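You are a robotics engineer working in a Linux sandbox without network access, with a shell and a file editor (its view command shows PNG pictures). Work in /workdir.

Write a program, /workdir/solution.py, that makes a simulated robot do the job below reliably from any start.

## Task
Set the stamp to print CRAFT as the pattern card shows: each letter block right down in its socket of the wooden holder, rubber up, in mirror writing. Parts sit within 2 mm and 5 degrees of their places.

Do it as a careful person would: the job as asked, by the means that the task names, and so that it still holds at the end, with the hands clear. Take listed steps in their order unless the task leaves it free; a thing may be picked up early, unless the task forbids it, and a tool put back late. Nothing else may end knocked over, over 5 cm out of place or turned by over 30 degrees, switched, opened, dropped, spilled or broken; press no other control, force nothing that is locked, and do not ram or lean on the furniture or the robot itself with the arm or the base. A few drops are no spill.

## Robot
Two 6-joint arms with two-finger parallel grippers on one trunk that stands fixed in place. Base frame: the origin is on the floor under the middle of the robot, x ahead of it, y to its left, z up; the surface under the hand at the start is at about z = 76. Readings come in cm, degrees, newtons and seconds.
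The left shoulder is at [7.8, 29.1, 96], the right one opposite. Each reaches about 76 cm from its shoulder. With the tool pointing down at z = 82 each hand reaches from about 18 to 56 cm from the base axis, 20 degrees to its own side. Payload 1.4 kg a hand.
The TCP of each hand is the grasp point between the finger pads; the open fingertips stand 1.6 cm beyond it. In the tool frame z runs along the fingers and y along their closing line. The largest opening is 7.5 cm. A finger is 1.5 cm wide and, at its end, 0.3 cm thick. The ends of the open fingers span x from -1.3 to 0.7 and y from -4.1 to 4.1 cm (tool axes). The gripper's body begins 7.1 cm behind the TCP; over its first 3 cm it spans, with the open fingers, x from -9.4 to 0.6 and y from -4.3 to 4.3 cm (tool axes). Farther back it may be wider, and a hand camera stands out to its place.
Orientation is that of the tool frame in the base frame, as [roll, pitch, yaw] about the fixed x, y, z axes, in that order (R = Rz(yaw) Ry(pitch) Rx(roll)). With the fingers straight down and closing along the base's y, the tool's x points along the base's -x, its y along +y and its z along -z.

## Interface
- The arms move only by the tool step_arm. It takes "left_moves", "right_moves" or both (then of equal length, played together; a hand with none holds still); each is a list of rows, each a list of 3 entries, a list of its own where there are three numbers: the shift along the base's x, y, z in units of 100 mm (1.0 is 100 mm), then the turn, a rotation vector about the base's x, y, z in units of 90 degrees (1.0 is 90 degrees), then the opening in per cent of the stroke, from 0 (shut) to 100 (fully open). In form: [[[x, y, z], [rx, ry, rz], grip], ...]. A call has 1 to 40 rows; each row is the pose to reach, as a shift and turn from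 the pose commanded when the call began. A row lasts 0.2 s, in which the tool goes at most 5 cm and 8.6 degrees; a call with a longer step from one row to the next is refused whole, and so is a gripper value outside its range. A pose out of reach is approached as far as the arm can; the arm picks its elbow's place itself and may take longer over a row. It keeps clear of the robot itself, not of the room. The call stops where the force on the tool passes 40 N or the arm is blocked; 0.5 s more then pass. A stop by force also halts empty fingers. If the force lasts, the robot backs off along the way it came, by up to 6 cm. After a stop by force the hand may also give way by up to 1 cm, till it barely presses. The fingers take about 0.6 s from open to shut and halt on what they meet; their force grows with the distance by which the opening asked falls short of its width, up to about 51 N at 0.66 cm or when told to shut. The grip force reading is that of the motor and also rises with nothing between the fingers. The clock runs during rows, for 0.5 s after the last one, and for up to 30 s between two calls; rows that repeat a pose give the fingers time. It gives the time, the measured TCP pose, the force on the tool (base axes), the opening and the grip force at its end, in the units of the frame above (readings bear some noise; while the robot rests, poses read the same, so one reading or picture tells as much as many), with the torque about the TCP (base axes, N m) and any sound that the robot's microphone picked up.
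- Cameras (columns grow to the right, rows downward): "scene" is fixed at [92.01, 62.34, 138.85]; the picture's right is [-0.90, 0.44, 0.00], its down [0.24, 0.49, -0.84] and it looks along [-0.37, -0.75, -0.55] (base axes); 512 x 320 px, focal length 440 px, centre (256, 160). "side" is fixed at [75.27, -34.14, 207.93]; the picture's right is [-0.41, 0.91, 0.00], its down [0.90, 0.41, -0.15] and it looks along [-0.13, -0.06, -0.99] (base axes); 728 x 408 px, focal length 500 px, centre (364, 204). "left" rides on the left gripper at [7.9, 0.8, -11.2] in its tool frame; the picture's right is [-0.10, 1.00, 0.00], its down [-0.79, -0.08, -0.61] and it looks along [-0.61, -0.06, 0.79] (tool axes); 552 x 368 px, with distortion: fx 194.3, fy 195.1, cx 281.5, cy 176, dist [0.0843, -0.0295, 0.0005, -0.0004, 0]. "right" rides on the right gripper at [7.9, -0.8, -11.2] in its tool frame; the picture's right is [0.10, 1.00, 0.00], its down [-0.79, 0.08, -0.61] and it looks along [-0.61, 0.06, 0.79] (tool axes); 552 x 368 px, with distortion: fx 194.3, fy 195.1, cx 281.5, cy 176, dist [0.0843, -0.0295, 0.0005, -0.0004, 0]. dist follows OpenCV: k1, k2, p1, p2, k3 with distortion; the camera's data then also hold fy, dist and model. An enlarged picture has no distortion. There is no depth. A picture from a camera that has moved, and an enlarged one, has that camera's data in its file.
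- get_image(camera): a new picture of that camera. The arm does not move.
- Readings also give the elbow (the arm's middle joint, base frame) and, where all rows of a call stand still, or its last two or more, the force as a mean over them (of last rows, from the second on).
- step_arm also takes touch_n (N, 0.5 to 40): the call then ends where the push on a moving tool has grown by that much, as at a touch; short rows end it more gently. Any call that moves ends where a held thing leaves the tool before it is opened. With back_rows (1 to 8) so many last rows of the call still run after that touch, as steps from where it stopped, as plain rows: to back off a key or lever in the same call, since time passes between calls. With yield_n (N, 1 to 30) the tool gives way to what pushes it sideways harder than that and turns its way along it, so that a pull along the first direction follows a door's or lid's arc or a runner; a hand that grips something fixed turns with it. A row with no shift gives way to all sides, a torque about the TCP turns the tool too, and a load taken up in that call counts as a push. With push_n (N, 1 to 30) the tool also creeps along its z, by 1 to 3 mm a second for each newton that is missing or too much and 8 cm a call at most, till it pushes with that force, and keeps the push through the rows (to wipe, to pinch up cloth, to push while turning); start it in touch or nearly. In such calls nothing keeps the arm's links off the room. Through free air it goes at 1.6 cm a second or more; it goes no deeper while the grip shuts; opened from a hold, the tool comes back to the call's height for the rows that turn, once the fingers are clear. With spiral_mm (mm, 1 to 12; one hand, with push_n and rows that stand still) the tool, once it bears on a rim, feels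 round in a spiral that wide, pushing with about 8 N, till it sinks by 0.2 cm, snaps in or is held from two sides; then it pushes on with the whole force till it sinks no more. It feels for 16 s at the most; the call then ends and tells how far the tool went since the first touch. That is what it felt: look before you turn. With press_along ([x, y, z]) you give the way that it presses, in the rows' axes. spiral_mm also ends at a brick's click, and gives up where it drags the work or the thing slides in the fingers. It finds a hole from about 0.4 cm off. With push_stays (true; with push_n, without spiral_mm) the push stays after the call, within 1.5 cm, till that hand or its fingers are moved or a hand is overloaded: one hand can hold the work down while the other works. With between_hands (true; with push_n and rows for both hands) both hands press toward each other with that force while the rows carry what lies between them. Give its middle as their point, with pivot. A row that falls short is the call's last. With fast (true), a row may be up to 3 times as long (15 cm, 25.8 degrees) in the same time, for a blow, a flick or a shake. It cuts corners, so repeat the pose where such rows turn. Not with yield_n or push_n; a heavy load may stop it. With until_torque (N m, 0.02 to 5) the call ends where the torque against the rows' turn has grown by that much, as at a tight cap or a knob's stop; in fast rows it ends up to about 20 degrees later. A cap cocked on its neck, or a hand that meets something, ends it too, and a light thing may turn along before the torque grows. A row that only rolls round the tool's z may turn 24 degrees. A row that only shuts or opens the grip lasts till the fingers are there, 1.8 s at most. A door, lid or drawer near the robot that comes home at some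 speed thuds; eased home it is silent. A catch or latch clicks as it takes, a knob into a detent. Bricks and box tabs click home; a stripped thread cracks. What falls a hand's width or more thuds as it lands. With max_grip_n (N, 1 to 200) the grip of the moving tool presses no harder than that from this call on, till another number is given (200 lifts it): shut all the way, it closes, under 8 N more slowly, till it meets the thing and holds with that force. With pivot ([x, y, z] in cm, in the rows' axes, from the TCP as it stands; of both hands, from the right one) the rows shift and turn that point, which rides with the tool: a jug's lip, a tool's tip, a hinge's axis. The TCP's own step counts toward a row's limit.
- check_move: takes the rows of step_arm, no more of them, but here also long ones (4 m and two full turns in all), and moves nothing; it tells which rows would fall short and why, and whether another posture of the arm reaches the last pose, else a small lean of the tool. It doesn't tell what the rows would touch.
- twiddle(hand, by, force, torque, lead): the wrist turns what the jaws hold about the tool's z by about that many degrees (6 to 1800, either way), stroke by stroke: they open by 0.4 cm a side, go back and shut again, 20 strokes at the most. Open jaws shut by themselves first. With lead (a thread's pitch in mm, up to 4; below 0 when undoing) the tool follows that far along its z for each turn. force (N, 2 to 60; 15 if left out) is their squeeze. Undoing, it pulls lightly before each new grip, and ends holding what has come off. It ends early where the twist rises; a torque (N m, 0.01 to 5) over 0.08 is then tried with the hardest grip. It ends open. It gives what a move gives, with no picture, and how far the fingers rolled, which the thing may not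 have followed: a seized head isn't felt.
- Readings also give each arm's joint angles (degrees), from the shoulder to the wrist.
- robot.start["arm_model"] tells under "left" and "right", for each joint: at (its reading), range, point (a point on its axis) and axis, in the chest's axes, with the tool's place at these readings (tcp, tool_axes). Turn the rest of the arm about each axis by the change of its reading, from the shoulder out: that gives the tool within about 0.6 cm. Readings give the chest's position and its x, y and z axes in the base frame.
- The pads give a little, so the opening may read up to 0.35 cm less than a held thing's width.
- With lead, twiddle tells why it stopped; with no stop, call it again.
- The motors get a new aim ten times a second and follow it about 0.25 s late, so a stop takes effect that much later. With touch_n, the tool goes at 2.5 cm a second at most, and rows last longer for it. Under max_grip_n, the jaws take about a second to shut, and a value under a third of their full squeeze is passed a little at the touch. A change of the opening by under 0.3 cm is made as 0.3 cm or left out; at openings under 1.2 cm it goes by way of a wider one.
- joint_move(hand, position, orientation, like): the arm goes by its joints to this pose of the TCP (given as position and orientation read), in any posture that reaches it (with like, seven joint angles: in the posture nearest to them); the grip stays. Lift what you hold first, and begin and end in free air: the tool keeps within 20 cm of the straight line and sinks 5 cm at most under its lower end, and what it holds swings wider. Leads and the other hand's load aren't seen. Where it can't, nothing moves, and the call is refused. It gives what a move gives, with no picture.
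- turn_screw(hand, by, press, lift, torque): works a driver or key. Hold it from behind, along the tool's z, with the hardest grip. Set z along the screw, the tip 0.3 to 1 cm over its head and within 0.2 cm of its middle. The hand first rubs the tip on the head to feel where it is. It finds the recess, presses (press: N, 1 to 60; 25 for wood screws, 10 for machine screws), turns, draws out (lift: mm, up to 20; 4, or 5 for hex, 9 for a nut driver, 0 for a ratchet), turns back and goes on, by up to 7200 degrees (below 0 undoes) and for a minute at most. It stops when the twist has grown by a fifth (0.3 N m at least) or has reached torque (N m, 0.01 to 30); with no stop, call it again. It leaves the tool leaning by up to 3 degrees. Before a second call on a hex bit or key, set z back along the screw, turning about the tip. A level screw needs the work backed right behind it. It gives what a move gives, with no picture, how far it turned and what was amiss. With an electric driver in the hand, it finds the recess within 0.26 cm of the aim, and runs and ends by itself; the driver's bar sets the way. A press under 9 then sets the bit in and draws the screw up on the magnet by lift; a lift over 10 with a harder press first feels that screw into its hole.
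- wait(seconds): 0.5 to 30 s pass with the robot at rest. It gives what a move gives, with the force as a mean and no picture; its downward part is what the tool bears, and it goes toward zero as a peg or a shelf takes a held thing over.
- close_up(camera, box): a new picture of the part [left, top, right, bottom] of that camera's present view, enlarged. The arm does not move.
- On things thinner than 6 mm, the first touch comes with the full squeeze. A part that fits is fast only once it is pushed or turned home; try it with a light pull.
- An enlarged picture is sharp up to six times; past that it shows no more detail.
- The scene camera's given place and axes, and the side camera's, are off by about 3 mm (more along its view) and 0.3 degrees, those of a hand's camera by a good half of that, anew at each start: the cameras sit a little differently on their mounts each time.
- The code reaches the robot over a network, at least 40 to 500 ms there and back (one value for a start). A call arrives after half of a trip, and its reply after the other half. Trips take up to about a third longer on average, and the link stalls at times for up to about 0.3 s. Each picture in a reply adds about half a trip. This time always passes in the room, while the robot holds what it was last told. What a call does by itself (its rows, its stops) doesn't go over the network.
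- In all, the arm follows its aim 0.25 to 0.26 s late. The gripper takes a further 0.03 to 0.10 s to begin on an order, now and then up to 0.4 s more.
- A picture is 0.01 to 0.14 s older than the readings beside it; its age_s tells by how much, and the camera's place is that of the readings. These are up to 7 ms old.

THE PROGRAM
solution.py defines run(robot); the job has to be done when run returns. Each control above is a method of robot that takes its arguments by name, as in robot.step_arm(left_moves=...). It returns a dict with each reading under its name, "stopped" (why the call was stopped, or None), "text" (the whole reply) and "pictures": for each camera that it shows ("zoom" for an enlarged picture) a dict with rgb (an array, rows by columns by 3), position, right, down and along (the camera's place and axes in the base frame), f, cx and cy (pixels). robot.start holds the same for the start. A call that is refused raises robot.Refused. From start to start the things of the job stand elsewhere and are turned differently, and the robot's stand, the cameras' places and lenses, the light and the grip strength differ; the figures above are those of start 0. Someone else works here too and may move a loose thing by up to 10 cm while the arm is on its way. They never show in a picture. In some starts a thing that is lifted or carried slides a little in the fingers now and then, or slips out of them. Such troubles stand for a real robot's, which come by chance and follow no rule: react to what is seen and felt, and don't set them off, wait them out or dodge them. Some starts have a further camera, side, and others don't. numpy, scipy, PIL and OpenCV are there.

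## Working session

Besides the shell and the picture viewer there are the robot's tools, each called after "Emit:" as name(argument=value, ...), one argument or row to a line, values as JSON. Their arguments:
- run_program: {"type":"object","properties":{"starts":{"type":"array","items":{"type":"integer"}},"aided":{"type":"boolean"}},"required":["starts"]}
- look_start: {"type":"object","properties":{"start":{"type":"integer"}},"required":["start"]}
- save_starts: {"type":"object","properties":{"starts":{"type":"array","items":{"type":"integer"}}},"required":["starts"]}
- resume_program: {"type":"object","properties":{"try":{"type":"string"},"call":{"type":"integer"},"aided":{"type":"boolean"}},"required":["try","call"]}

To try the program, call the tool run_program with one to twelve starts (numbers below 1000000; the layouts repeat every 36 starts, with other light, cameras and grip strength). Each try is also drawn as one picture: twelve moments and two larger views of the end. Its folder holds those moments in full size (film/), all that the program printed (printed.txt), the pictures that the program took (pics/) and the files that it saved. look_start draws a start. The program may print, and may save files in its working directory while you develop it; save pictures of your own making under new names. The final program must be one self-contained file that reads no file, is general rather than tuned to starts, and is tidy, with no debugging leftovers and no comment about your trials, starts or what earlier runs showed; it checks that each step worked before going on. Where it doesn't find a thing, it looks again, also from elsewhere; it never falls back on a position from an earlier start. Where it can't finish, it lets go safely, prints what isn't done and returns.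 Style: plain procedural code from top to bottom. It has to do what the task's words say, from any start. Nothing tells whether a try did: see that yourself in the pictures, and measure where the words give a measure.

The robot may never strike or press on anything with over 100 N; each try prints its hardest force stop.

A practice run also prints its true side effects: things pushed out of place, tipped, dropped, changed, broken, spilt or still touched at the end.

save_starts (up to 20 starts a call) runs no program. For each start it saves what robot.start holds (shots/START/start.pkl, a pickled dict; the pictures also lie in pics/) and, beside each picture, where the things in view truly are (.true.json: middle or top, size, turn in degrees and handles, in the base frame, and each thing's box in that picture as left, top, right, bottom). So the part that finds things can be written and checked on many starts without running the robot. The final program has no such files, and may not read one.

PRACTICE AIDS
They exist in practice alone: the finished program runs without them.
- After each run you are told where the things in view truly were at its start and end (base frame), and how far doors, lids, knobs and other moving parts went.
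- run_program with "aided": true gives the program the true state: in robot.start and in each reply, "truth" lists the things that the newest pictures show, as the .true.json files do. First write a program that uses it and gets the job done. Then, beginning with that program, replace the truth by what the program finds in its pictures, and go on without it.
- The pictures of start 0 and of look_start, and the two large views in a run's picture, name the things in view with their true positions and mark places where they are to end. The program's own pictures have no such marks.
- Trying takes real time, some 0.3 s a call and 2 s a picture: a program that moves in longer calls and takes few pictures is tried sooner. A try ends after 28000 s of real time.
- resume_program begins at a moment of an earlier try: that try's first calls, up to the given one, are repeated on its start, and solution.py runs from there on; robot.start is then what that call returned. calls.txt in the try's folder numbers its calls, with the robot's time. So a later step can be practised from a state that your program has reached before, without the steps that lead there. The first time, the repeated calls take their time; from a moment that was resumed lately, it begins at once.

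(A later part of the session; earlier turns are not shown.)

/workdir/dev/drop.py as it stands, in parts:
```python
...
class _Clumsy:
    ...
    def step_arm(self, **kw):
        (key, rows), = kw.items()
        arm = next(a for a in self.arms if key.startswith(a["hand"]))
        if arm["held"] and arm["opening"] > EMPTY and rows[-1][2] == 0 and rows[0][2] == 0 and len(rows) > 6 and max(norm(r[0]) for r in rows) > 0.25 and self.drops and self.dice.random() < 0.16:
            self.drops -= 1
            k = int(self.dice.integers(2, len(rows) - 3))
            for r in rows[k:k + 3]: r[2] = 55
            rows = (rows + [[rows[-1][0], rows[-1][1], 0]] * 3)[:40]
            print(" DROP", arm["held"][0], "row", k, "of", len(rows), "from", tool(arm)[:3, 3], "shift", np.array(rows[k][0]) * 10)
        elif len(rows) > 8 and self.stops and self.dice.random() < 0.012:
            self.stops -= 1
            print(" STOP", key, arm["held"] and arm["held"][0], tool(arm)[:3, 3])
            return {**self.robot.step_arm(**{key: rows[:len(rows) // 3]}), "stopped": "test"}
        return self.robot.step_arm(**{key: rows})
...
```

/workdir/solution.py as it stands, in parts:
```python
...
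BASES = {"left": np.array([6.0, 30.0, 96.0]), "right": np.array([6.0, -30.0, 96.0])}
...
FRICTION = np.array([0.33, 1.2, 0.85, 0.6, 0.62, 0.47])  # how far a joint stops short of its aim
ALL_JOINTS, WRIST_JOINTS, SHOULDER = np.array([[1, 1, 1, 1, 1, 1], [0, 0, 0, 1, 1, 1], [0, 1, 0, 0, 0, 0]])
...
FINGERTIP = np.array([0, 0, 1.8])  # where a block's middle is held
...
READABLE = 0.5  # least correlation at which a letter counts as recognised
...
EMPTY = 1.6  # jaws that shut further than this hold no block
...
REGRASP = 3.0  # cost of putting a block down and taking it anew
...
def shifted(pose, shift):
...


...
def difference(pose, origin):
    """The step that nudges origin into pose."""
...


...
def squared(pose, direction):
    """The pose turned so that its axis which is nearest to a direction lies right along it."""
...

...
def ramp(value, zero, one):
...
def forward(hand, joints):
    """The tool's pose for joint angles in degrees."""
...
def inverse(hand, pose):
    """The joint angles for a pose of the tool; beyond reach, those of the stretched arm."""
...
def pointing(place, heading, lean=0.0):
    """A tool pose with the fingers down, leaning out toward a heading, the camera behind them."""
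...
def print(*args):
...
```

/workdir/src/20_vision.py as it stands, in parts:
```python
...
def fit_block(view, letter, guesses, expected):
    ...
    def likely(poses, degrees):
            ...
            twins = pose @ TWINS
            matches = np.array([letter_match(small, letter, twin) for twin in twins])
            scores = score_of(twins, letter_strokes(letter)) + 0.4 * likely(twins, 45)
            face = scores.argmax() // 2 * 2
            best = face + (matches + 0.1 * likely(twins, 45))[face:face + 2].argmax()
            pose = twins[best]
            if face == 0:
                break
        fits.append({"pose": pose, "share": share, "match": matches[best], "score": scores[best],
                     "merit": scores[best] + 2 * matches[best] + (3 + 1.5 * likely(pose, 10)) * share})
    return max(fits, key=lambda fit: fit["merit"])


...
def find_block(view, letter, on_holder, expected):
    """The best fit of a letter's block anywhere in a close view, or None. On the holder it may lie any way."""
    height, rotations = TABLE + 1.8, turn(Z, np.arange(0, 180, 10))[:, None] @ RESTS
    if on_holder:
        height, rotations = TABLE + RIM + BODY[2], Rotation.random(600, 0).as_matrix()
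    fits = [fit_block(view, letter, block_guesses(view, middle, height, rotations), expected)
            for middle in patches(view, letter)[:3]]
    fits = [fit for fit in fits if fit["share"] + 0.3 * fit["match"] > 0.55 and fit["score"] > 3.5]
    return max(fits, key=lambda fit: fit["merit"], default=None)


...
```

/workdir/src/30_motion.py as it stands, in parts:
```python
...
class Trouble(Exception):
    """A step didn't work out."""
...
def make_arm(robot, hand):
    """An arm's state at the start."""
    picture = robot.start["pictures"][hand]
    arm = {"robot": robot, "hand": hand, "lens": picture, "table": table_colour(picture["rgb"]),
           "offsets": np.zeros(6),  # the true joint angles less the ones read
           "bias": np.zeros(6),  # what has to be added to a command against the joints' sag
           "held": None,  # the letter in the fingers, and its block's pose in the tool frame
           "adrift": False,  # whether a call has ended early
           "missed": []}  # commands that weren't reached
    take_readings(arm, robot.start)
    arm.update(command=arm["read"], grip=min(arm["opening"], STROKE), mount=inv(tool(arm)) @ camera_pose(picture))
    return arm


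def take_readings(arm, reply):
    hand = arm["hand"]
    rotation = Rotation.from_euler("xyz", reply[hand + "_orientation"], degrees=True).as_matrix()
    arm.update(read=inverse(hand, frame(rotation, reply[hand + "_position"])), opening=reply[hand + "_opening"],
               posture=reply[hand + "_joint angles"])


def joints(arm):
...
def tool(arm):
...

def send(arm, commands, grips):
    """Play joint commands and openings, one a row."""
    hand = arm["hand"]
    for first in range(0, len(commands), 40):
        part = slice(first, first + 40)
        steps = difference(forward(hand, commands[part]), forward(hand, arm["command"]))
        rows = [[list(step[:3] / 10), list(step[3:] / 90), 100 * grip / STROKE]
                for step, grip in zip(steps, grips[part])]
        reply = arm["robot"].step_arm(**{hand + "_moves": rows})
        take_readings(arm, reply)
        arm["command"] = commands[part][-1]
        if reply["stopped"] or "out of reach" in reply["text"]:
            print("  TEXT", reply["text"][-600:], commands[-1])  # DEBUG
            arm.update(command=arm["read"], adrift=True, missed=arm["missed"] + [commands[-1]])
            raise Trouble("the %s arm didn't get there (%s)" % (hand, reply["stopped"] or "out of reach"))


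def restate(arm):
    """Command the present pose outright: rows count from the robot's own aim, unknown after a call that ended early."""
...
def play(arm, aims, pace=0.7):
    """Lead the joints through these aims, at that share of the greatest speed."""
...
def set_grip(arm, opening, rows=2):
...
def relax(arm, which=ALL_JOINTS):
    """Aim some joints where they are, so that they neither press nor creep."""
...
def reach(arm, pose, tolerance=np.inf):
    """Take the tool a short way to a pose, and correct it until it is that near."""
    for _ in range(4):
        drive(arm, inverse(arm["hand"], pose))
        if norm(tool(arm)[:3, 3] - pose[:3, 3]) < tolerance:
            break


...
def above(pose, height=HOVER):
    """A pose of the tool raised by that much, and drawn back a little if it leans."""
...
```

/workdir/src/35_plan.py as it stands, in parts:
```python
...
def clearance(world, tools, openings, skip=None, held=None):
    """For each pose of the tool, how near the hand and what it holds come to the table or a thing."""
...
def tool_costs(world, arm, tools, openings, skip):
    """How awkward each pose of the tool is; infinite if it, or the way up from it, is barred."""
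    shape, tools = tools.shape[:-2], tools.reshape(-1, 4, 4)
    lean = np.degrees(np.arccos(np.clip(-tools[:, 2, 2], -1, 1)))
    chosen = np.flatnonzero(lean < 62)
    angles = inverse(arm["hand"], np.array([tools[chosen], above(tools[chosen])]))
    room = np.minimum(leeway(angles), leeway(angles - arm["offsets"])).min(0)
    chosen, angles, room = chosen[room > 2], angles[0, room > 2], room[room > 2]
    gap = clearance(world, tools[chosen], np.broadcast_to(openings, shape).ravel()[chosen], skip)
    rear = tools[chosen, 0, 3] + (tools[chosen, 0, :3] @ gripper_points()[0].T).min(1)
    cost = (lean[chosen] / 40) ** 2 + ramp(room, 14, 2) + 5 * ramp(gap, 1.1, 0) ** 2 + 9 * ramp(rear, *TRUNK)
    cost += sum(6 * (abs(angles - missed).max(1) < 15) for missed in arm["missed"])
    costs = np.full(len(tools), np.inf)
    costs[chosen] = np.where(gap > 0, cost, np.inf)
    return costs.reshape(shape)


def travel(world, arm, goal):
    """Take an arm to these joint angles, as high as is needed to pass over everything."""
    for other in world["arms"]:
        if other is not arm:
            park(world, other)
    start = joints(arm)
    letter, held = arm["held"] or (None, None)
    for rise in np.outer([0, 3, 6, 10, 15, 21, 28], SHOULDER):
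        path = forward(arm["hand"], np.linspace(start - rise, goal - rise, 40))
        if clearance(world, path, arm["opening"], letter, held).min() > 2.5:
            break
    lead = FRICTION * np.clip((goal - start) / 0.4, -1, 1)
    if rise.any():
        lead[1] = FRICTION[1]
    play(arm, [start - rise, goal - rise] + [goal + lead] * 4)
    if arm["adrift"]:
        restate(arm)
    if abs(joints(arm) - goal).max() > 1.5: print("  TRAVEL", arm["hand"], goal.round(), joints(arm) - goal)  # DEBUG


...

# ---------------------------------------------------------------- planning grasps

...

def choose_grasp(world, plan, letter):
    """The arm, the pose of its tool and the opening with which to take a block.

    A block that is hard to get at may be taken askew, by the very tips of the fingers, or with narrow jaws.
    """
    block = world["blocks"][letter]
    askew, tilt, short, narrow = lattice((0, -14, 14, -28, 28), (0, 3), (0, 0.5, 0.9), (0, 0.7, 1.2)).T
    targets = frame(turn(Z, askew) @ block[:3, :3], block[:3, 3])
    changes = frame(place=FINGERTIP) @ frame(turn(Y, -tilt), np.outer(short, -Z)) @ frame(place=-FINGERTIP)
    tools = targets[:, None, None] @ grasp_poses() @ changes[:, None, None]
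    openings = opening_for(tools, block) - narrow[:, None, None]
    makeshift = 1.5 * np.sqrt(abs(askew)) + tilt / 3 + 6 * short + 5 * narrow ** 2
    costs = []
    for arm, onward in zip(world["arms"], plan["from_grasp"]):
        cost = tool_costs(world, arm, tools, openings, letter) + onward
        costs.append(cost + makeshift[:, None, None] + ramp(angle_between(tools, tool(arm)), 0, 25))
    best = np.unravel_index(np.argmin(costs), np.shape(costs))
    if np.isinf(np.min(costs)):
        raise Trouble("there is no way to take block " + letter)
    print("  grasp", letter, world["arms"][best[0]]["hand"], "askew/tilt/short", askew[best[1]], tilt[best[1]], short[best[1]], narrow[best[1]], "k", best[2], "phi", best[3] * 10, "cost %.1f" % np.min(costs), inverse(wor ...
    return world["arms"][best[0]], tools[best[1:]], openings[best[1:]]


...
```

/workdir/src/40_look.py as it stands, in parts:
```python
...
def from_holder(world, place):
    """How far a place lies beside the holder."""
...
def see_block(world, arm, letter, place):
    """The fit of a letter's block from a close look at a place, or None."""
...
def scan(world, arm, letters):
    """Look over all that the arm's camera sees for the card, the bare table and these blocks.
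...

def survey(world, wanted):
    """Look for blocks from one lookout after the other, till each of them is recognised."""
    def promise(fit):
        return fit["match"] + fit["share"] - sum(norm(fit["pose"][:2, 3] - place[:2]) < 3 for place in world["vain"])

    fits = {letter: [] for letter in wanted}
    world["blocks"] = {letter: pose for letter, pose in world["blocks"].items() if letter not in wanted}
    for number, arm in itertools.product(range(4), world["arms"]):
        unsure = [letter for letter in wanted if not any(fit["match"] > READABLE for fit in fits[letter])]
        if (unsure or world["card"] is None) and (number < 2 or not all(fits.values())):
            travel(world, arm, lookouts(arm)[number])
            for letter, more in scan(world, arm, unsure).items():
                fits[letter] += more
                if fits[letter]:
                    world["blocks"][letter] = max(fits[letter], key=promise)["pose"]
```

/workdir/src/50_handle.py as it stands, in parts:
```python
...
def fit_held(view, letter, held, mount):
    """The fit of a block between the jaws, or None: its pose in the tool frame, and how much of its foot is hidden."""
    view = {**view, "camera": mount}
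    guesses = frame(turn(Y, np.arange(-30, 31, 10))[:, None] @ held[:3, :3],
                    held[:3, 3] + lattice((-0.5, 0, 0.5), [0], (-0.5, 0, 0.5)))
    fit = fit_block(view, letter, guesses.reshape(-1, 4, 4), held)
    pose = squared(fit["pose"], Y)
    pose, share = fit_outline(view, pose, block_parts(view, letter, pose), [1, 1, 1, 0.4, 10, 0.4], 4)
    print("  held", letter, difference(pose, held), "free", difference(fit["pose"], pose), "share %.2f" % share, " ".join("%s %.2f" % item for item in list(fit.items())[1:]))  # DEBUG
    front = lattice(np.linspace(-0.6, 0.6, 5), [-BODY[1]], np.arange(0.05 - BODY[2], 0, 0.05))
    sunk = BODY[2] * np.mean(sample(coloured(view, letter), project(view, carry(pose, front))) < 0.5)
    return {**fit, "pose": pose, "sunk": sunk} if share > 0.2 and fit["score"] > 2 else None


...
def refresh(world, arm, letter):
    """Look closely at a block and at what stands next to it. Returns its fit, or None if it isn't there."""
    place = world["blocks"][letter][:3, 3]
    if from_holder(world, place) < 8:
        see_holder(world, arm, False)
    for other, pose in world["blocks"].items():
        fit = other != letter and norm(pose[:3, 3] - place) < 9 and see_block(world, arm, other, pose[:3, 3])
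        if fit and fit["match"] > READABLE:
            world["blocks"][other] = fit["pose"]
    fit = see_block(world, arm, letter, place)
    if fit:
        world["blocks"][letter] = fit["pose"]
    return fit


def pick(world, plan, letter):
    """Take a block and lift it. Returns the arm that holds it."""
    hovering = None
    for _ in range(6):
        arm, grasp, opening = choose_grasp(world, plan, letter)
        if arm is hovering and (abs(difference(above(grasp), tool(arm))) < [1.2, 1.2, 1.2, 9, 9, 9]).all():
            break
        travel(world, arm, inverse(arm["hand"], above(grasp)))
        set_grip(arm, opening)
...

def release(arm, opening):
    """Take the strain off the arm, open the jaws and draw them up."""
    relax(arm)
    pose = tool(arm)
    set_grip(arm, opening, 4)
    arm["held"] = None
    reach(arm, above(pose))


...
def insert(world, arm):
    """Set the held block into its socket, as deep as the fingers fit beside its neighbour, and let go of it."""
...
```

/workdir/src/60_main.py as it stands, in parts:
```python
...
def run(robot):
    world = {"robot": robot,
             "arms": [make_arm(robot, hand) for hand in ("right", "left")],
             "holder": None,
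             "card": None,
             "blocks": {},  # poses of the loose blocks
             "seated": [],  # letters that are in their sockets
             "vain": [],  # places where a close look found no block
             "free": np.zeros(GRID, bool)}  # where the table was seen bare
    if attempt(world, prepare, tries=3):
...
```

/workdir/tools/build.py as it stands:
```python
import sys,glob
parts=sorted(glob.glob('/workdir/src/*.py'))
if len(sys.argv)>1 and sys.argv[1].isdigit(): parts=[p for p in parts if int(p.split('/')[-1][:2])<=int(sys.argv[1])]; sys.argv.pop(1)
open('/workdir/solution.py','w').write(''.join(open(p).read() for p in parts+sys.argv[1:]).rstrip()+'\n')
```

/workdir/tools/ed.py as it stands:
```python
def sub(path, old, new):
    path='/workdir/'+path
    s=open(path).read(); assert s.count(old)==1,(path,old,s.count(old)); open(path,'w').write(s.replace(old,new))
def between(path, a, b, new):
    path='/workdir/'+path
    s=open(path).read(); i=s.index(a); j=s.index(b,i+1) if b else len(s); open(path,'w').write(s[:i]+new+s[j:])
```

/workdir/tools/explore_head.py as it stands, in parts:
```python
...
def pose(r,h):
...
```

View /workdir/out/a.png

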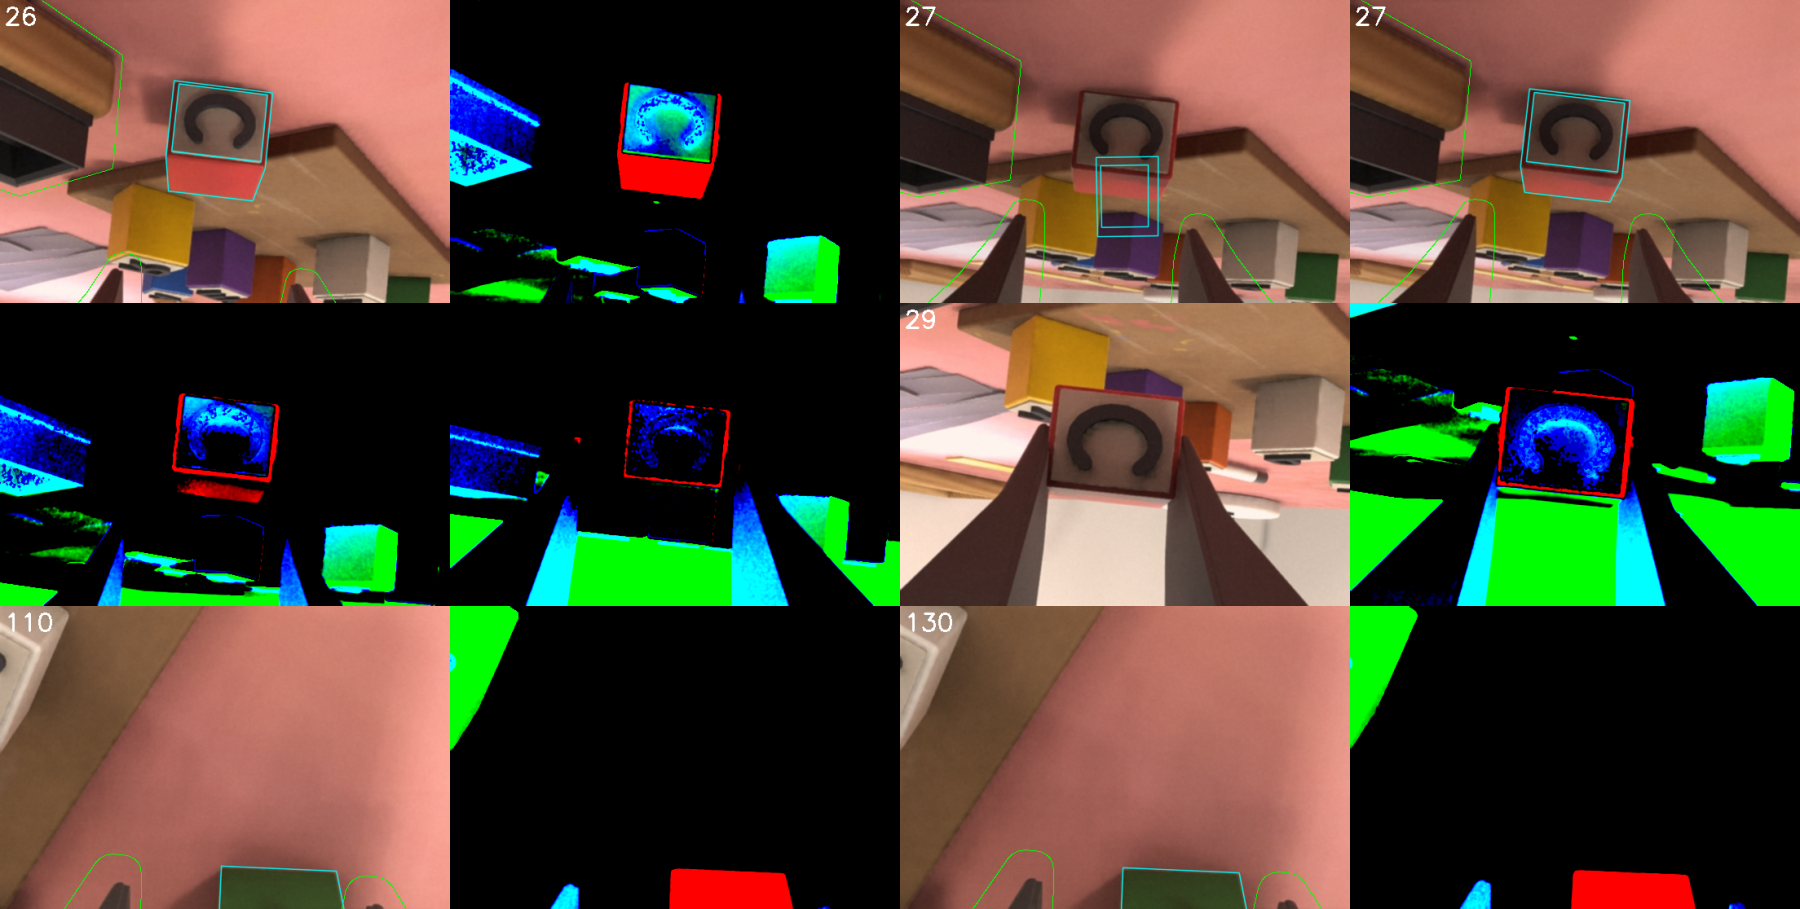

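```bash
cd /workdir && python3 - <<'E'
import sys; sys.path.insert(0,'tools')
from ed import *
# a clearly read letter stands in for the pad's colour
sub('src/20_vision.py','''        fits.append({"pose": pose, "share": share, "match": matches[best], "score": scores[best],
                     "merit": scores[best] + 2 * matches[best] + (3 + 1.5 * likely(pose, 10)) * share})
''','''        # A pad in the shade takes on the table's colour; a letter that is plain to read makes up for that.
        score = max(scores[best], 5 * ramp(matches[best], 0.65, 0.85))
        fits.append({"pose": pose, "share": share, "match": matches[best], "score": score,
                     "merit": score + 2 * matches[best] + (3 + 1.5 * likely(pose, 10)) * share})
''')
sub('src/20_vision.py','''    fits = [fit for fit in fits if fit["share"] + 0.3 * fit["match"] > 0.55 and fit["score"] > 3.5]
''','''    fits = [fit for fit in fits if fit["share"] + 0.6 * fit["match"] ** 3 > 0.55 and fit["score"] > 3.5]
''')
sub('src/50_handle.py','''    return {**fit, "pose": pose, "sunk": sunk} if share > 0.2 and fit["score"] > 2 else None
''','''    credible = share > 0.2 and fit["score"] > 2 and norm(pose[:3, 3] - FINGERTIP) < 2
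    return {**fit, "pose": pose, "sunk": sunk} if credible else None
''')
sub('src/50_handle.py','''    fit = see_block(world, arm, letter, place)
    if fit:
''','''    fit = see_block(world, arm, letter, place)
    if not fit:
        fit = next((fit for fit in scan(world, arm, [letter])[letter]
                    if fit["match"] > READABLE or norm(fit["pose"][:3, 3] - place) < 4), None)
    if fit:
''')
sub('src/50_handle.py','''Returns its fit, or None if it isn't there."""''','''Returns its fit, or None if it isn't in sight."""''')
# keep to the arm that is already there
sub('src/35_plan.py','def choose_grasp(world, plan, letter):','def choose_grasp(world, plan, letter, hovering):')
sub('src/35_plan.py','''    """The arm, the pose of its tool and the opening with which to take a block.
''','''    """The arm, the pose of its tool and the opening with which to take a block, favouring an arm that hovers there.
''')
sub('src/35_plan.py','''        cost = tool_costs(world, arm, tools, openings, letter) + onward
''','''        cost = tool_costs(world, arm, tools, openings, letter) + onward - REGRASP * (arm is hovering)
''')
s=open('src/50_handle.py').read()
a=s.index('def pick('); b=s.index('def release')
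s=s[:a]+'''def hover_over(world, plan, letter):
    """Bring open jaws over a block until a close look bears out the grasp. Returns the arm and the grasp."""
    hovering = None
    for _ in range(6):
        arm, grasp, opening = choose_grasp(world, plan, letter, hovering)
        if arm is hovering and (abs(difference(above(grasp), tool(arm))) < [1.2, 1.2, 1.2, 9, 9, 9]).all():
            if abs(opening - arm["grip"]) > 0.3:
                set_grip(arm, opening)
            return arm, grasp
        travel(world, arm, inverse(arm["hand"], above(grasp)))
        set_grip(arm, opening)
        hovering, place = arm, world["blocks"][letter][:3, 3]
        if not refresh(world, arm, letter):
            if in_vain(world, place):
                arm["shunned"].append(inverse(arm["hand"], grasp))
            world["vain"].append(place)
            raise Trouble("block %s is not where it was" % letter)
    hovering["shunned"].append(joints(hovering))
    raise Trouble("block %s can't be made out" % letter)


def pick(world, plan, letter):
    """Take a block and lift it. Returns the arm that holds it."""
    arm, grasp = hover_over(world, plan, letter)
    for height, onward in ((2.8, 2.8), (0.3, 0)):
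        reach(arm, above(grasp, height), 0.3)
        relax(arm)
        block = world["blocks"][letter]
        fit = see_block(world, arm, letter, block[:3, 3])
        shift = fit["pose"][:3, 3] - block[:3, 3] if fit else np.zeros(3)
        if norm(shift) > 2:
            raise Trouble("block %s is not between the fingers" % letter)
        grasp, world["blocks"][letter] = shifted(grasp, shift), shifted(block, shift)
        if off(arm, above(grasp, onward)) > 0.2 + onward / 10:
            reach(arm, above(grasp, onward), 0.2)
            relax(arm)
        print("  at grasp", difference(tool(arm), above(grasp, onward)), "seen shift", shift)  # DEBUG
    if off(arm, grasp) > 1.2:
        arm.update(adrift=True, shunned=arm["shunned"] + [joints(arm)])
        raise Trouble("the fingers don't get round block %s" % letter)
    held = squared(inv(tool(arm)) @ world["blocks"][letter], Y)
    arm["held"] = letter, shifted(held, -held[1, 3] * Y)
    set_grip(arm, EMPTY, 5)
    set_grip(arm, 0)
    print("  opening", arm["opening"], difference(tool(arm), grasp))  # DEBUG
    reach(arm, above(tool(arm)))
    return arm


'''+s[b:]
open('src/50_handle.py','w').write(s)
sub('src/40_look.py','''def survey(world, wanted):''','''def in_vain(world, place):
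    """How often a close look at about this place has found no block."""
    return sum(norm(place[:2] - other[:2]) < 3 for other in world["vain"])


def survey(world, wanted):''')
sub('src/40_look.py','''fit["share"] - sum(norm(fit["pose"][:2, 3] - place[:2]) < 3 for place in world["vain"])''','''fit["share"] - in_vain(world, fit["pose"][:3, 3])''')
sub('src/35_plan.py','''(abs(angles - missed).max(1) < 15) for missed in arm["missed"])''','''(abs(angles - shunned).max(1) < 15) for shunned in arm["shunned"])''')
sub('src/30_motion.py','''           "adrift": False,  # whether a call has ended early
           "missed": []}  # commands that weren't reached
''','''           "adrift": False,  # whether the robot's own aim may differ from the command
           "shunned": []}  # joint angles at which something has failed
''')
sub('src/30_motion.py','''def take_readings(arm, reply):''','''def make_arms(robot):
    right, left = make_arm(robot, "right"), make_arm(robot, "left")
    right["other"], left["other"] = left, right
    return [right, left]


def take_readings(arm, reply):''')
sub('src/30_motion.py','''            arm.update(command=arm["read"], adrift=True, missed=arm["missed"] + [commands[-1]])
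''','''            if "left the tool" not in reply["text"]:
                arm["shunned"].append(commands[-1])
            for each in (arm, arm["other"]):
                each.update(command=each["read"], adrift=True)
''')
sub('src/30_motion.py','''def send(arm''','''def off(arm, pose):
    return norm(tool(arm)[:3, 3] - pose[:3, 3])


def send(arm''')
sub('src/30_motion.py','''        if norm(tool(arm)[:3, 3] - pose[:3, 3]) < tolerance:''','''        if off(arm, pose) < tolerance:''')
sub('src/60_main.py','''[make_arm(robot, hand) for hand in ("right", "left")]''','make_arms(robot)')
s=open('src/35_plan.py').read()
a=s.index('def travel('); b=s.index('# ---------------------------------------------------------------- planning grasps')
s=s[:a]+'''def pass_over(world, arm, goal):
    """Take an arm to these joint angles, as high as is needed to pass over everything."""
    start = joints(arm)
    letter, held = arm["held"] or (None, None)
    for rise in np.outer([0, 3, 6, 10, 15, 21, 28], SHOULDER):
        path = forward(arm["hand"], np.linspace(start - rise, goal - rise, 40))
        if clearance(world, path, arm["opening"], letter, held).min() > 2.5:
            break
    lead = FRICTION * np.clip((goal - start) / 0.4, -1, 1)
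    if rise.any():
        lead[1] = FRICTION[1]
    play(arm, [start - rise, goal - rise] + [goal + lead] * 4)
    if arm["adrift"]:
        restate(arm)
    if abs(joints(arm) - goal).max() > 1.5: print("  TRAVEL", arm["hand"], goal.round(), joints(arm) - goal)  # DEBUG


def park(world, arm):
    """Put an arm up and out of the other one's way."""
    side = np.sign(BASES[arm["hand"]][1])
    goal = inverse(arm["hand"], pointing([25, 38 * side, 100], 20 * side, 5))
    if abs(goal - joints(arm)).max() > 10:
        pass_over(world, arm, goal)


def travel(world, arm, goal):
    park(world, arm["other"])
    pass_over(world, arm, goal)


'''+s[b:]
open('src/35_plan.py','w').write(s)
E
tools/final.sh; grep -n missed solution.py; OMP_NUM_THREADS=1 timeout 570 python3 tools/t_cmp.py runs/023* | tr -s ' ' | cut -c1-150 | head -40
```

```text
1455 lines False
862
5002 124 find_b P | None | sh 0.22 m 0.87 up [ 0.09 -0. 1. ] off 0.3/6
5008 141 find_b P | sh 0.53 m 0.20 up [ 0.29 -0.84 0.47] | None
5013 29 find_b C | None | sh 0.46 m 0.81 up [ 1. -0. -0.] off 0.1/1
5013 31 fit_he C | None | sh 0.49 m 0.86 up [-0.57 -0. -0.82] off 0.3/5
5018 27 find_b C | None | sh 0.21 m 0.88 up [-1. -0.04 -0.01] off 0.3/3
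5018 29 fit_he C | sh 0.33 m -0.09 up [ 0.76 0.01 -0.65] off 3.7/9 | None
5018 97 find_b E | None | sh 0.96 m 0.90 up [-0.01 -0. 1. ] off 0.4/1
```

```bash
cd /workdir && python3 - <<'E'
import sys; sys.path.insert(0,'tools')
from ed import *
sub('dev/drop.py','self.drops and self.dice.random() < 0.16:','self.drops and self.dice.random() < (0.22 if WORLD and from_holder(WORLD[0], tool(arm)[:3, 3]) < 2 and WORLD[0]["seated"] else 0.03):')
s=open('dev/drop.py').read()+'''
WORLD = []
_prepare = prepare
def prepare(world):
    WORLD.append(world)
    _prepare(world)
'''
open('dev/drop.py','w').write(s)
E
python3 tools/build.py dev/log.py dev/drop.py
```

```text
(no output)
```

Emit:
run_program(
  starts=[5004,5005,5010,5011,5023,5035],
  aided=true,
)

```text
start 5004: the program ran to its end; ended at 609 s after 376 calls; force stops 0; side effects: none; picture: runs/024_start5004/film.png
truly, at the start (base frame, cm): stamp holder middle [44.1, -3.9, 77.5], turned -89.0 degrees; red letter block middle [32.1, -1.8, 77.5], turned 83.0 degrees; yellow letter block middle [53.2, 0.6, 77.5], turned -49.0 degrees; blue letter block middle [48.7, 23.3, 78.3], turned 163.0 degrees; green letter block middle [34.6, 11.9, 77.5], turned -167.0 degrees; orange letter block middle [46.5, 18.6, 78.3], turned -96.0 degrees; stamp pattern card middle [43.1, -26.0, 81.5], turned -83.0 degrees; white letter block middle [40.5, 16.0, 78.3], turned -82.0 degrees; purple letter block middle [46.5, 13.7, 78.3], turned 2.0 degrees; felt pen middle [55.6, 35.9, 76.6], turned -169.0 degrees; letter board middle [43.5, 16.1, 76.4], turned -88.0 degrees; pen cap middle [56.6, 30.6, 76.6], turned -169.0 degrees
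truly, at the end (base frame, cm): stamp holder middle [43.7, -4.9, 77.5], turned -88.0 degrees; red letter block middle [43.9, -10.4, 79.5], turned -88.0 degrees; yellow letter block middle [43.9, -7.7, 79.5], turned -88.0 degrees; blue letter block middle [43.7, -4.9, 79.5], turned -88.0 degrees; green letter block middle [43.6, -2.2, 79.5], turned -87.0 degrees; orange letter block middle [43.6, 0.5, 79.5], turned -88.0 degrees; stamp pattern card middle [43.1, -26.0, 81.5], turned -83.0 degrees; white letter block middle [40.5, 16.0, 78.3], turned -82.0 degrees; letter board middle [43.5, 16.1, 76.4], turned -88.0 degrees; felt pen middle [55.6, 35.9, 76.6], turned -169.0 degrees; purple letter block middle [46.5, 13.7, 78.3], turned 2.0 degrees; pen cap middle [56.6, 30.6, 76.6], turned -169.0 degrees; paper circle middle [62.1, -44.8, 76.0], its own corners [[60.1, -42.9, 76.0], [60.3, -46.7, 76.0], [64.1, -46.6, 76.0], [63.9, -42.8, 76.0]], 100% lying open
truly, parts that move: peg's sprung half turns from 0 (shut) to 14 (open) degrees: -0 at the start, -0 to -0 on the way, -0 at the end
[30] Trouble: block C is not in the fingers.
[159] The stamp is set to print CRAFT.

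start 5005: the program ran to its end; ended at 758 s after 496 calls; force stops 0; side effects: none; picture: runs/024_start5005/film.png
truly, at the start (base frame, cm): stamp holder middle [50.4, -19.9, 77.5], turned -117.0 degrees; red letter block middle [38.7, -7.3, 77.5], turned -99.0 degrees; yellow letter block middle [62.2, -16.3, 77.5], turned -95.0 degrees; blue letter block middle [68.0, 8.6, 77.5], turned -10.0 degrees; green letter block middle [38.5, 6.9, 77.5], turned 25.0 degrees; orange letter block middle [51.8, 2.9, 78.3], turned -101.0 degrees; stamp pattern card middle [47.7, -44.5, 81.5], turned -96.0 degrees; white letter block middle [45.6, 0.8, 78.3], turned -87.0 degrees; purple letter block middle [51.4, -2.0, 78.3], turned -3.0 degrees; letter board middle [48.6, 0.6, 76.4], turned -93.0 degrees; felt pen middle [62.3, 19.4, 76.6], turned -174.0 degrees; folded paper strip middle [71.0, -20.2, 76.4], its own corners [[60.2, -22.4, 76.0], [75.5, -21.1, 76.2], [78.9, -17.9, 76.3], [60.2, -19.6, 76.1]], 94% lying open
truly, at the end (base frame, cm): stamp holder middle [49.8, -20.7, 77.5], turned -114.0 degrees; red letter block middle [47.6, -25.7, 79.5], turned -114.0 degrees; yellow letter block middle [48.7, -23.2, 79.5], turned -114.0 degrees; blue letter block middle [49.8, -20.7, 79.5], turned -114.0 degrees; green letter block middle [51.0, -18.2, 79.5], turned -114.0 degrees; orange letter block middle [52.1, -15.7, 79.5], turned -114.0 degrees; stamp pattern card middle [47.7, -44.5, 81.5], turned -96.0 degrees
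truly, parts that move: glue stick knob turns from 0 (shut) to 360 (open) degrees: -0 at the start, -0 to -0 on the way, -0 at the end; peg's sprung half turns from 0 (shut) to 14 (open) degrees: -0 at the start, -0 to -0 on the way, -0 at the end; peg's sprung half turns from 0 (shut) to 14 (open) degrees: -0 at the start, -0 to -0 on the way, -0 at the end; peg's sprung half turns from 0 (shut) to 14 (open) degrees: -0 at the start, -0 to -0 on the way, -0 at the end
[33] Trouble: block C is not in the fingers.
[56] Trouble: block C is not in the fingers.
[197] The stamp is set to print CRAFT.

start 5010: the program ran to its end; ended at 1139 s after 713 calls; force stops 0; side effects: none; picture: runs/024_start5010/film.png
truly, at the start (base frame, cm): stamp holder middle [52.3, -17.0, 77.5], turned -89.0 degrees; red letter block middle [41.9, -17.6, 77.5], turned 18.0 degrees; yellow letter block middle [64.7, -4.1, 77.5], turned 125.0 degrees; blue letter block middle [56.0, 15.7, 78.0], turned 41.0 degrees; green letter block middle [50.6, 18.6, 77.5], turned -33.0 degrees; orange letter block middle [54.6, 6.7, 78.3], turned -95.0 degrees; white letter block middle [48.6, 4.0, 78.3], turned -81.0 degrees; purple letter block middle [54.6, 1.8, 78.3], turned 3.0 degrees; letter board middle [51.6, 4.2, 76.4], turned -87.0 degrees; stamp pattern card middle [54.4, -38.4, 81.5], turned -107.0 degrees
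truly, at the end (base frame, cm): stamp holder middle [51.6, -18.3, 77.5], turned -88.0 degrees; red letter block middle [51.8, -23.7, 79.5], turned -88.0 degrees; yellow letter block middle [51.7, -21.0, 79.5], turned -88.0 degrees; blue letter block middle [51.7, -18.3, 79.5], turned -88.0 degrees; green letter block middle [51.6, -15.5, 79.5], turned -88.0 degrees; orange letter block middle [51.5, -12.8, 79.5], turned -88.0 degrees; stamp pattern card middle [54.4, -38.4, 81.5], turned -107.0 degrees
truly, parts that move: peg's sprung half turns from 0 (shut) to 14 (open) degrees: -0 at the start, -0 to -0 on the way, -0 at the end
[30] Trouble: block C is not in the fingers.
[68] Trouble: the left arm didn't get there (test).
[117] Trouble: block R is not in the fingers.
[275] The stamp is set to print CRAFT.

start 5011: the program ran to its end; ended at 752 s after 510 calls; force stops 0; side effects: none; picture: runs/024_start5011/film.png
truly, at the start (base frame, cm): stamp holder middle [45.8, -5.6, 77.5], turned -87.0 degrees; red letter block middle [29.4, -2.5, 77.5], turned -142.0 degrees; yellow letter block middle [53.4, -2.6, 77.5], turned -122.0 degrees; blue letter block middle [42.4, 25.2, 78.3], turned -12.0 degrees; green letter block middle [38.4, 20.1, 78.3], turned 163.0 degrees; orange letter block middle [46.7, 18.1, 78.3], turned -97.0 degrees; white letter block middle [40.6, 15.7, 78.3], turned -83.0 degrees; stamp pattern card middle [40.6, -31.1, 81.5], turned -79.0 degrees; purple letter block middle [46.5, 13.2, 78.3], turned 1.0 degrees; letter board middle [43.6, 15.7, 76.4], turned -89.0 degrees; pen cap middle [57.4, 28.0, 76.6], turned -172.0 degrees; folded paper strip middle [66.6, -5.9, 76.4], its own corners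 [[55.9, -8.4, 76.0], [71.1, -6.6, 76.2], [74.4, -3.3, 76.3], [55.8, -5.7, 76.1]], 94% lying open; felt pen middle [56.6, 33.4, 76.6], turned -172.0 degrees
truly, at the end (base frame, cm): stamp holder middle [45.5, -6.6, 77.5], turned -85.0 degrees; red letter block middle [46.0, -12.0, 79.5], turned -85.0 degrees; yellow letter block middle [45.7, -9.3, 79.5], turned -85.0 degrees; blue letter block middle [45.5, -6.6, 79.5], turned -85.0 degrees; green letter block middle [45.2, -3.9, 79.5], turned -85.0 degrees; orange letter block middle [45.0, -1.1, 79.5], turned -85.0 degrees; stamp pattern card middle [40.6, -31.1, 81.5], turned -79.0 degrees; white letter block middle [40.6, 15.7, 78.3], turned -83.0 degrees; letter board middle [43.6, 15.7, 76.4], turned -89.0 degrees; felt pen middle [56.6, 33.4, 76.6], turned -172.0 degrees; purple letter block middle [46.5, 13.2, 78.3], turned 1.0 degrees; pen cap middle [57.4, 28.0, 76.6], turned -172.0 degrees; paper circle middle [59.0, -47.6, 76.0], its own corners [[57.2, -45.6, 76.0], [57.1, -49.4, 76.0], [60.9, -49.5, 76.0], [61.0, -45.7, 76.0]], 100% lying open; glue cap middle [65.7, -39.7, 83.4], turned -91.0 degrees; glue stick middle [65.7, -39.7, 80.3], turned -91.0 degrees
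truly, parts that move: peg's sprung half turns from 0 (shut) to 14 (open) degrees: -0 at the start, -0 to -0 on the way, -0 at the end
[58] Trouble: block R is not in the fingers.
[96] Trouble: the right arm didn't get there (test).
[217] The stamp is set to print CRAFT.

start 5023: the program ran to its end; ended at 1076 s after 739 calls; force stops 0; side effects: none; picture: runs/024_start5023/film.png
truly, at the start (base frame, cm): stamp holder middle [46.4, -18.9, 77.5], turned -89.0 degrees; red letter block middle [48.2, -8.5, 77.4], turned 6.0 degrees; yellow letter block middle [60.3, -10.1, 77.5], turned -111.0 degrees; blue letter block middle [52.2, 11.9, 77.5], turned 145.0 degrees; green letter block middle [38.2, 8.6, 78.3], turned -176.0 degrees; orange letter block middle [44.4, 6.8, 78.3], turned -91.0 degrees; stamp pattern card middle [47.9, -40.7, 81.5], turned -91.0 degrees; white letter block middle [38.7, 3.6, 78.3], turned -77.0 degrees; purple letter block middle [44.8, 1.9, 78.3], turned 7.0 degrees; letter board middle [41.7, 4.0, 76.4], turned -83.0 degrees; felt pen middle [53.3, 23.0, 76.6], turned -168.0 degrees; lamp head middle [67.6, 49.6, 106.1], turned to 27.6 degrees (shut -20.0, open 70.0); pen cap middle [54.4, 17.8, 76.6], turned -168.0 degrees; folded paper strip middle [65.8, -15.5, 76.4], its own corners [[55.3, -18.7, 76.0], [70.4, -15.9, 76.2], [73.4, -12.4, 76.3], [55.1, -16.0, 76.1]], 94% lying open; lamp switch middle [65.5, 45.8, 78.7], turned to 12.0 degrees (shut -12.0, open 12.0); work lamp middle [67.6, 49.4, 91.1], turned -77.0 degrees
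truly, at the end (base frame, cm): stamp holder middle [46.7, -19.5, 77.5], turned -89.0 degrees; red letter block middle [46.7, -25.0, 79.5], turned -89.0 degrees; yellow letter block middle [46.7, -22.2, 79.5], turned -89.0 degrees; blue letter block middle [46.7, -19.5, 79.5], turned -89.0 degrees; green letter block middle [46.6, -16.8, 79.5], turned -88.0 degrees; orange letter block middle [46.6, -14.0, 79.5], turned -89.0 degrees; stamp pattern card middle [47.9, -40.7, 81.5], turned -91.0 degrees; felt pen middle [53.3, 23.0, 76.6], turned -168.0 degrees; pen cap middle [54.4, 17.8, 76.6], turned -168.0 degrees; white letter block middle [38.7, 3.6, 78.3], turned -77.0 degrees; lamp head middle [67.6, 49.6, 106.1], turned to 27.6 degrees (shut -20.0, open 70.0); letter board middle [41.7, 4.0, 76.4], turned -83.0 degrees
truly, parts that move: lamp head turns from -20 (shut) to 70 (open) degrees: 27.6 at the start, 27.6 to 27.6 on the way, 27.6 at the end; lamp switch turns from -12 (shut) to 12 (open) degrees: 12 at the start, 12 to 12 on the way, 12 at the end; peg's sprung half turns from 0 (shut) to 14 (open) degrees: -0 at the start, -0 to -0 on the way, -0 at the end
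[43] Trouble: block C is not in the fingers.
[66] Trouble: the right arm didn't get there (test).
[103] Trouble: block C is not where it was.
[160] Trouble: block C is not in the fingers.
[317] The stamp is set to print CRAFT.

start 5035: the program ran to its end; ended at 975 s after 478 calls; force stops 0; side effects: none; picture: runs/024_start5035/film.png
truly, at the start (base frame, cm): stamp holder middle [52.9, -15.2, 77.5], turned -68.0 degrees; red letter block middle [42.5, -14.4, 77.5], turned 114.0 degrees; yellow letter block middle [68.2, -7.1, 77.5], turned -161.0 degrees; blue letter block middle [51.9, 21.2, 77.5], turned -27.0 degrees; green letter block middle [38.6, 1.9, 77.5], turned 63.0 degrees; orange letter block middle [54.2, 6.8, 78.3], turned -100.0 degrees; stamp pattern card middle [48.0, -37.3, 81.5], turned -127.0 degrees; white letter block middle [48.0, 4.6, 78.3], turned -86.0 degrees; purple letter block middle [53.8, 1.9, 78.3], turned -2.0 degrees; letter board middle [51.0, 4.5, 76.4], turned -92.0 degrees
truly, at the end (base frame, cm): stamp holder middle [53.0, -16.1, 77.5], turned -67.0 degrees; red letter block middle [55.1, -21.1, 79.5], turned -67.0 degrees; yellow letter block middle [54.0, -18.6, 79.5], turned -67.0 degrees; blue letter block middle [53.0, -16.0, 79.5], turned -67.0 degrees; green letter block middle [51.9, -13.6, 79.5], turned -67.0 degrees; orange letter block middle [50.8, -11.0, 79.5], turned -67.0 degrees; stamp pattern card middle [48.0, -37.3, 81.5], turned -127.0 degrees
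truly, parts that move: peg's sprung half turns from 0 (shut) to 14 (open) degrees: -0 at the start, -0 to -0 on the way, -0 at the end
[51] Trouble: block C can't be found.
[188] The stamp is set to print CRAFT.
```

```bash
cd /workdir && for r in runs/024*; do echo "== $r"; grep -E "DROP|Trouble|Press" $r/log.txt | cut -c1-100; done; tools/lg 024_start5035 46 75 "holder \[|saw [RAFTEP]|TRAVEL" | grep -E "^\[" | cut -c1-135 | head -30; echo; tools/lg 024_start5023 43 200 "holder \[|seated|saw [RAFTEP]|TRAVEL|at grasp|down|taken|settled|landing" | grep -E "^\[" | grep -E "grasp|rest|Trouble|opening|DROP" | cut -c1-100 | uniq -f1
```

```text
== runs/024_start5004
[30]  DROP C row 3 of 32 from [30.63 -1.8  84.28] shift [ 2.17 -1.3   0.92]
[30] Trouble: block C is not in the fingers.
== runs/024_start5005
[31]  DROP C row 2 of 10 from [ 45.64 -25.75  87.56] shift [ 2.65  1.77 -1.08]
[33] Trouble: block C is not in the fingers.
[56]  DROP C row 29 of 36 from [ 41.63 -33.78  83.55] shift [-7.83 30.36 -1.29]
[56] Trouble: block C is not in the fingers.
== runs/024_start5010
[28]  DROP C row 18 of 27 from [ 42.85 -17.84  84.  ] shift [ 8.79 -3.54  2.21]
[30] Trouble: block C is not in the fingers.
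[68] Trouble: the left arm didn't get there (test).
[116]  DROP R row 3 of 11 from [ 52.56 -19.38  87.76] shift [-0.34 -0.32 -2.57]
[117] Trouble: block R is not in the fingers.
== runs/024_start5011
[57]  DROP R row 5 of 12 from [44.29 -9.11 87.36] shift [-0.58 -0.03 -4.61]
[58] Trouble: block R is not in the fingers.
[96] Trouble: the right arm didn't get there (test).
== runs/024_start5023
[42]  DROP C row 2 of 10 from [ 45.93 -24.65  84.79] shift [-0.79  0.04 -2.68]
[43] Trouble: block C is not in the fingers.
[66] Trouble: the right arm didn't get there (test).
[103] Trouble: block C is not where it was.
[160]  DROP C row 4 of 12 from [29.28  3.02 79.46] shift [0.27 0.41 5.15]
[160] Trouble: block C is not in the fingers.
== runs/024_start5035
[48]  DROP C row 2 of 12 from [ 54.25 -20.54  83.17] shift [-0.35 -0.07 -1.27]
[51] Trouble: block C can't be found.
[46] held C [ 0.04 -0. -0.07 -0.1 -0.02 0.11] share 0.83 share 0.83 match 0.81 score 7.69
[46] fit [-0.01 0.1 1.84 0.07 -0.31 0. ] sunk 0.05
[46] landing [-0.05 -0.18 0. ] height 0.74
[46] settled [ 0.05 -0.02 -0.06 0.07 0.05 0.03] expect [-0.06 0. 0.09]
[48] held C [ 0.04 -0. -0.07 -0.11 -0.03 0.12] share 0.84 share 0.84 match 0.81 score 7.47
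[48] fit [ 0.02 0.26 1.87 0.4 -0.39 0.08] sunk 0.04
[48] landing [-0.01 -0.02 0.08] height 0.77
[48] DROP C row 2 of 12 from [ 54.25 -20.54 83.17] shift [-0.35 -0.07 -1.27]
[50] held C [ 0.65 -0.01 0.8 -0.4 -43.75 0.23] share 0.99 share 0.99 match 0.87 score 5.39
[50] fit [ 0.01 -0.46 0.32 43.59 0.11 -0.14] sunk 1.40
[51] seated C [ 0. 0. -0. 0. -0. 0.] match 0.19 reverse 0.15
[51] seated R [ 0. 0. 0.7 0. -0. 0. ] match -0.04 reverse 0.11
[51] seated A [ 0. 0. -0. 0. -0. 0.] match 0.31 reverse 0.15
[51] seated F [ 0. 0. -0. 0. -0. 0.] match 0.07 reverse 0.08
[51] seated T [-0. 0. 1. 0. -0. 0.] match -0.10 reverse 0.46
[51] Trouble: block C can't be found.
[54] seated C [ 0. 0. 0.1 -0. 0. 0. ] match 0.19 reverse 0.17
[54] seated R [-0. 0. -0. -0. 0. 0.] match -0.00 reverse 0.10
[54] seated A [ 0. -0. -0. -0. 0. 0.] match 0.30 reverse 0.06
[54] seated F [-0. -0. 0. -0. 0. 0.] match -0.07 reverse 0.00
[54] seated T [ 0. -0. 0.7 -0. 0. 0. ] match -0.11 reverse 0.43
[56] saw C [ 53.4 -19.56 80.9 ] [ 54.08 -20.67 79.83] up [-0.01 0.84 0.54] share 0.85 match 0.90 score 9.39
[64] grasp C right 0.0 0.0 0.0 0.0 k 1 phi 40 cost 6.2 [ 11. 48. -17. -48. 4. 11.]
[66] saw C [ 54.08 -20.67 79.83] [ 54.14 -20.37 79.89] up [-0.01 0.84 0.54] share 0.80 match 0.91 score 6.17
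[66] grasp C right 0.0 0.0 0.0 0.0 k 1 phi 40 cost 2.1 [ 11. 48. -17. -48. 4. 10.]
[67] saw C [ 54.14 -20.37 79.89] [ 54.09 -20.56 80.13] up [0.01 0.87 0.5 ] share 0.68 match 0.90 score 5.00
[67] at grasp [ 0.15 0.11 -0.07 -0.07 -0.26 0.01] seen shift [-0.05 -0.19 0.24]
[68] saw C [ 54.09 -20.56 80.13] [ 54.17 -20.52 79.74] up [-0.01 0.79 0.62] share 0.90 match 0.91 score 5.58
[68] at grasp [ 0.14 0.01 0.17 0.03 -0.34 -0.05] seen shift [ 0.08 0.04 -0.39]
[68] opening 2.11 [ 0.13 0.07 0.17 0.07 -0.43 0.05]

[43] Trouble: block C is not in the fingers.
[66] Trouble: the right arm didn't get there (test).
[92] grasp C right 0.0 0.0 0.0 0.0 k 0 phi 300 cost 8.1 [ 27. 28. 30. -80. -27. 67.]
[98] grasp C right 14.0 0.0 0.9 0.0 k 2 phi 30 cost 18.9 [ 26. 42. 7. -46. -49. -97.]
[103] Trouble: block C is not where it was.
[129] grasp C right 0.0 0.0 0.0 0.0 k 0 phi 300 cost 9.5 [ 27. 30. 28. -78. -29. 66.]
[135] grasp C right 0.0 0.0 0.9 0.0 k 0 phi 300 cost 12.8 [ 28. 32. 29. -81. -33. 61.]
[137] opening 2.99 [ 0.08 -0.08 0.25 -0.67 -0.54 -0.1 ]
[138] rest [ 34.5 -12.5 77.4] up [0. 0. 1.] tip 20 cost 6.4 [ 54. 29. 31. -56. -52. -97.]
[139] rest [ 29. -15.5 77.4] up [0. 0. 1.] tip 0 cost 3.5 [ 39. 19. 41. -56. -25. -100.]
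[142] grasp C left 0.0 0.0 0.0 0.0 k 0 phi 90 cost 9.5 [-59. 61. -34. -27. -0. 90.]
[143] grasp C left 0.0 0.0 0.0 0.0 k 2 phi 100 cost 6.1 [-56. 63. -35. -28. -10. 86.]
[145] opening 2.71 [ 0.08 -0.12 0.22 -0.27 -0.35 -0.19]
[146] rest [28. 8.5 77.1] up [-1. 0. 0.] tip 0 cost 8.7 [-54. 34. 19. -46. 7. -45.]
[147] rest [28. 8.5 77.1] up [-1. 0. 0.] tip 0 cost 8.7 [-54. 33. 19. -46. 7. -45.]
[149] grasp C left 0.0 0.0 0.0 0.0 k 0 phi 300 cost 6.6 [-20. 24. 51. -80. -30. 101.]
[150] grasp C left 0.0 0.0 0.0 0.0 k 0 phi 300 cost 2.7 [-20. 23. 52. -80. -30. 101.]
[152] opening 2.71 [-0.07 0.1 -0.19 0.4 0.23 0.25]
[153] rest [28.5 2.5 77.4] up [0. 0. 1.] tip 20 cost 5.9 [-34. 29. 30. -63. -47. -85.]
[154] rest [28.5 2.5 77.4] up [0. 0. 1.] tip 20 cost 5.8 [-34. 29. 30. -63. -46. -84.]
[156] grasp C right 0.0 0.0 0.0 0.0 k 1 phi 0 cost 0.6 [ 49. 41. 3. -44. -0. -79.]
[158] grasp C right 0.0 0.0 0.0 0.0 k 1 phi 0 cost -2.9 [ 49. 41. 3. -44. -0. -79.]
[160] opening 2.09 [-0.19 0.11 0.11 0.08 0.27 0.09]
[160] DROP C row 4 of 12 from [29.28 3.02 79.46] shift [0.27 0.41 5.15]
[160] Trouble: block C is not in the fingers.
[178] grasp C right 0.0 0.0 0.0 0.0 k 1 phi 0 cost 1.1 [ 49. 39. 6. -45. 0. -83.]
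[179] grasp C right 0.0 0.0 0.0 0.0 k 1 phi 0 cost -2.8 [ 49. 39. 6. -45. -0. -83.]
[181] opening 2.09 [-0.19 0.06 -0.05 -0.05 0.15 0. ]
[182] rest [ 29. -15.5 77.4] up [0. 0. 1.] tip 0 cost 3.1 [ 24. 16. 44. -60. -0. -94.]
[196] grasp R right 0.0 0.0 0.0 0.0 k 1 phi 330 cost 5.3 [ 24. 65. -40. -47. -21. -41.]
[197] grasp R right 0.0 0.0 0.0 0.0 k 1 phi 330 cost 1.3 [ 24. 64. -40. -47. -21. -41.]
[199] opening 2.11 [-0.19 0.18 0.03 -0.02 0.07 0.18]
[200] rest [ 34.5 -18.5 77.4] up [0. 0. 1.] tip 10 cost 3.9 [ 29. 24. 31. -50. -24. -100.]
```

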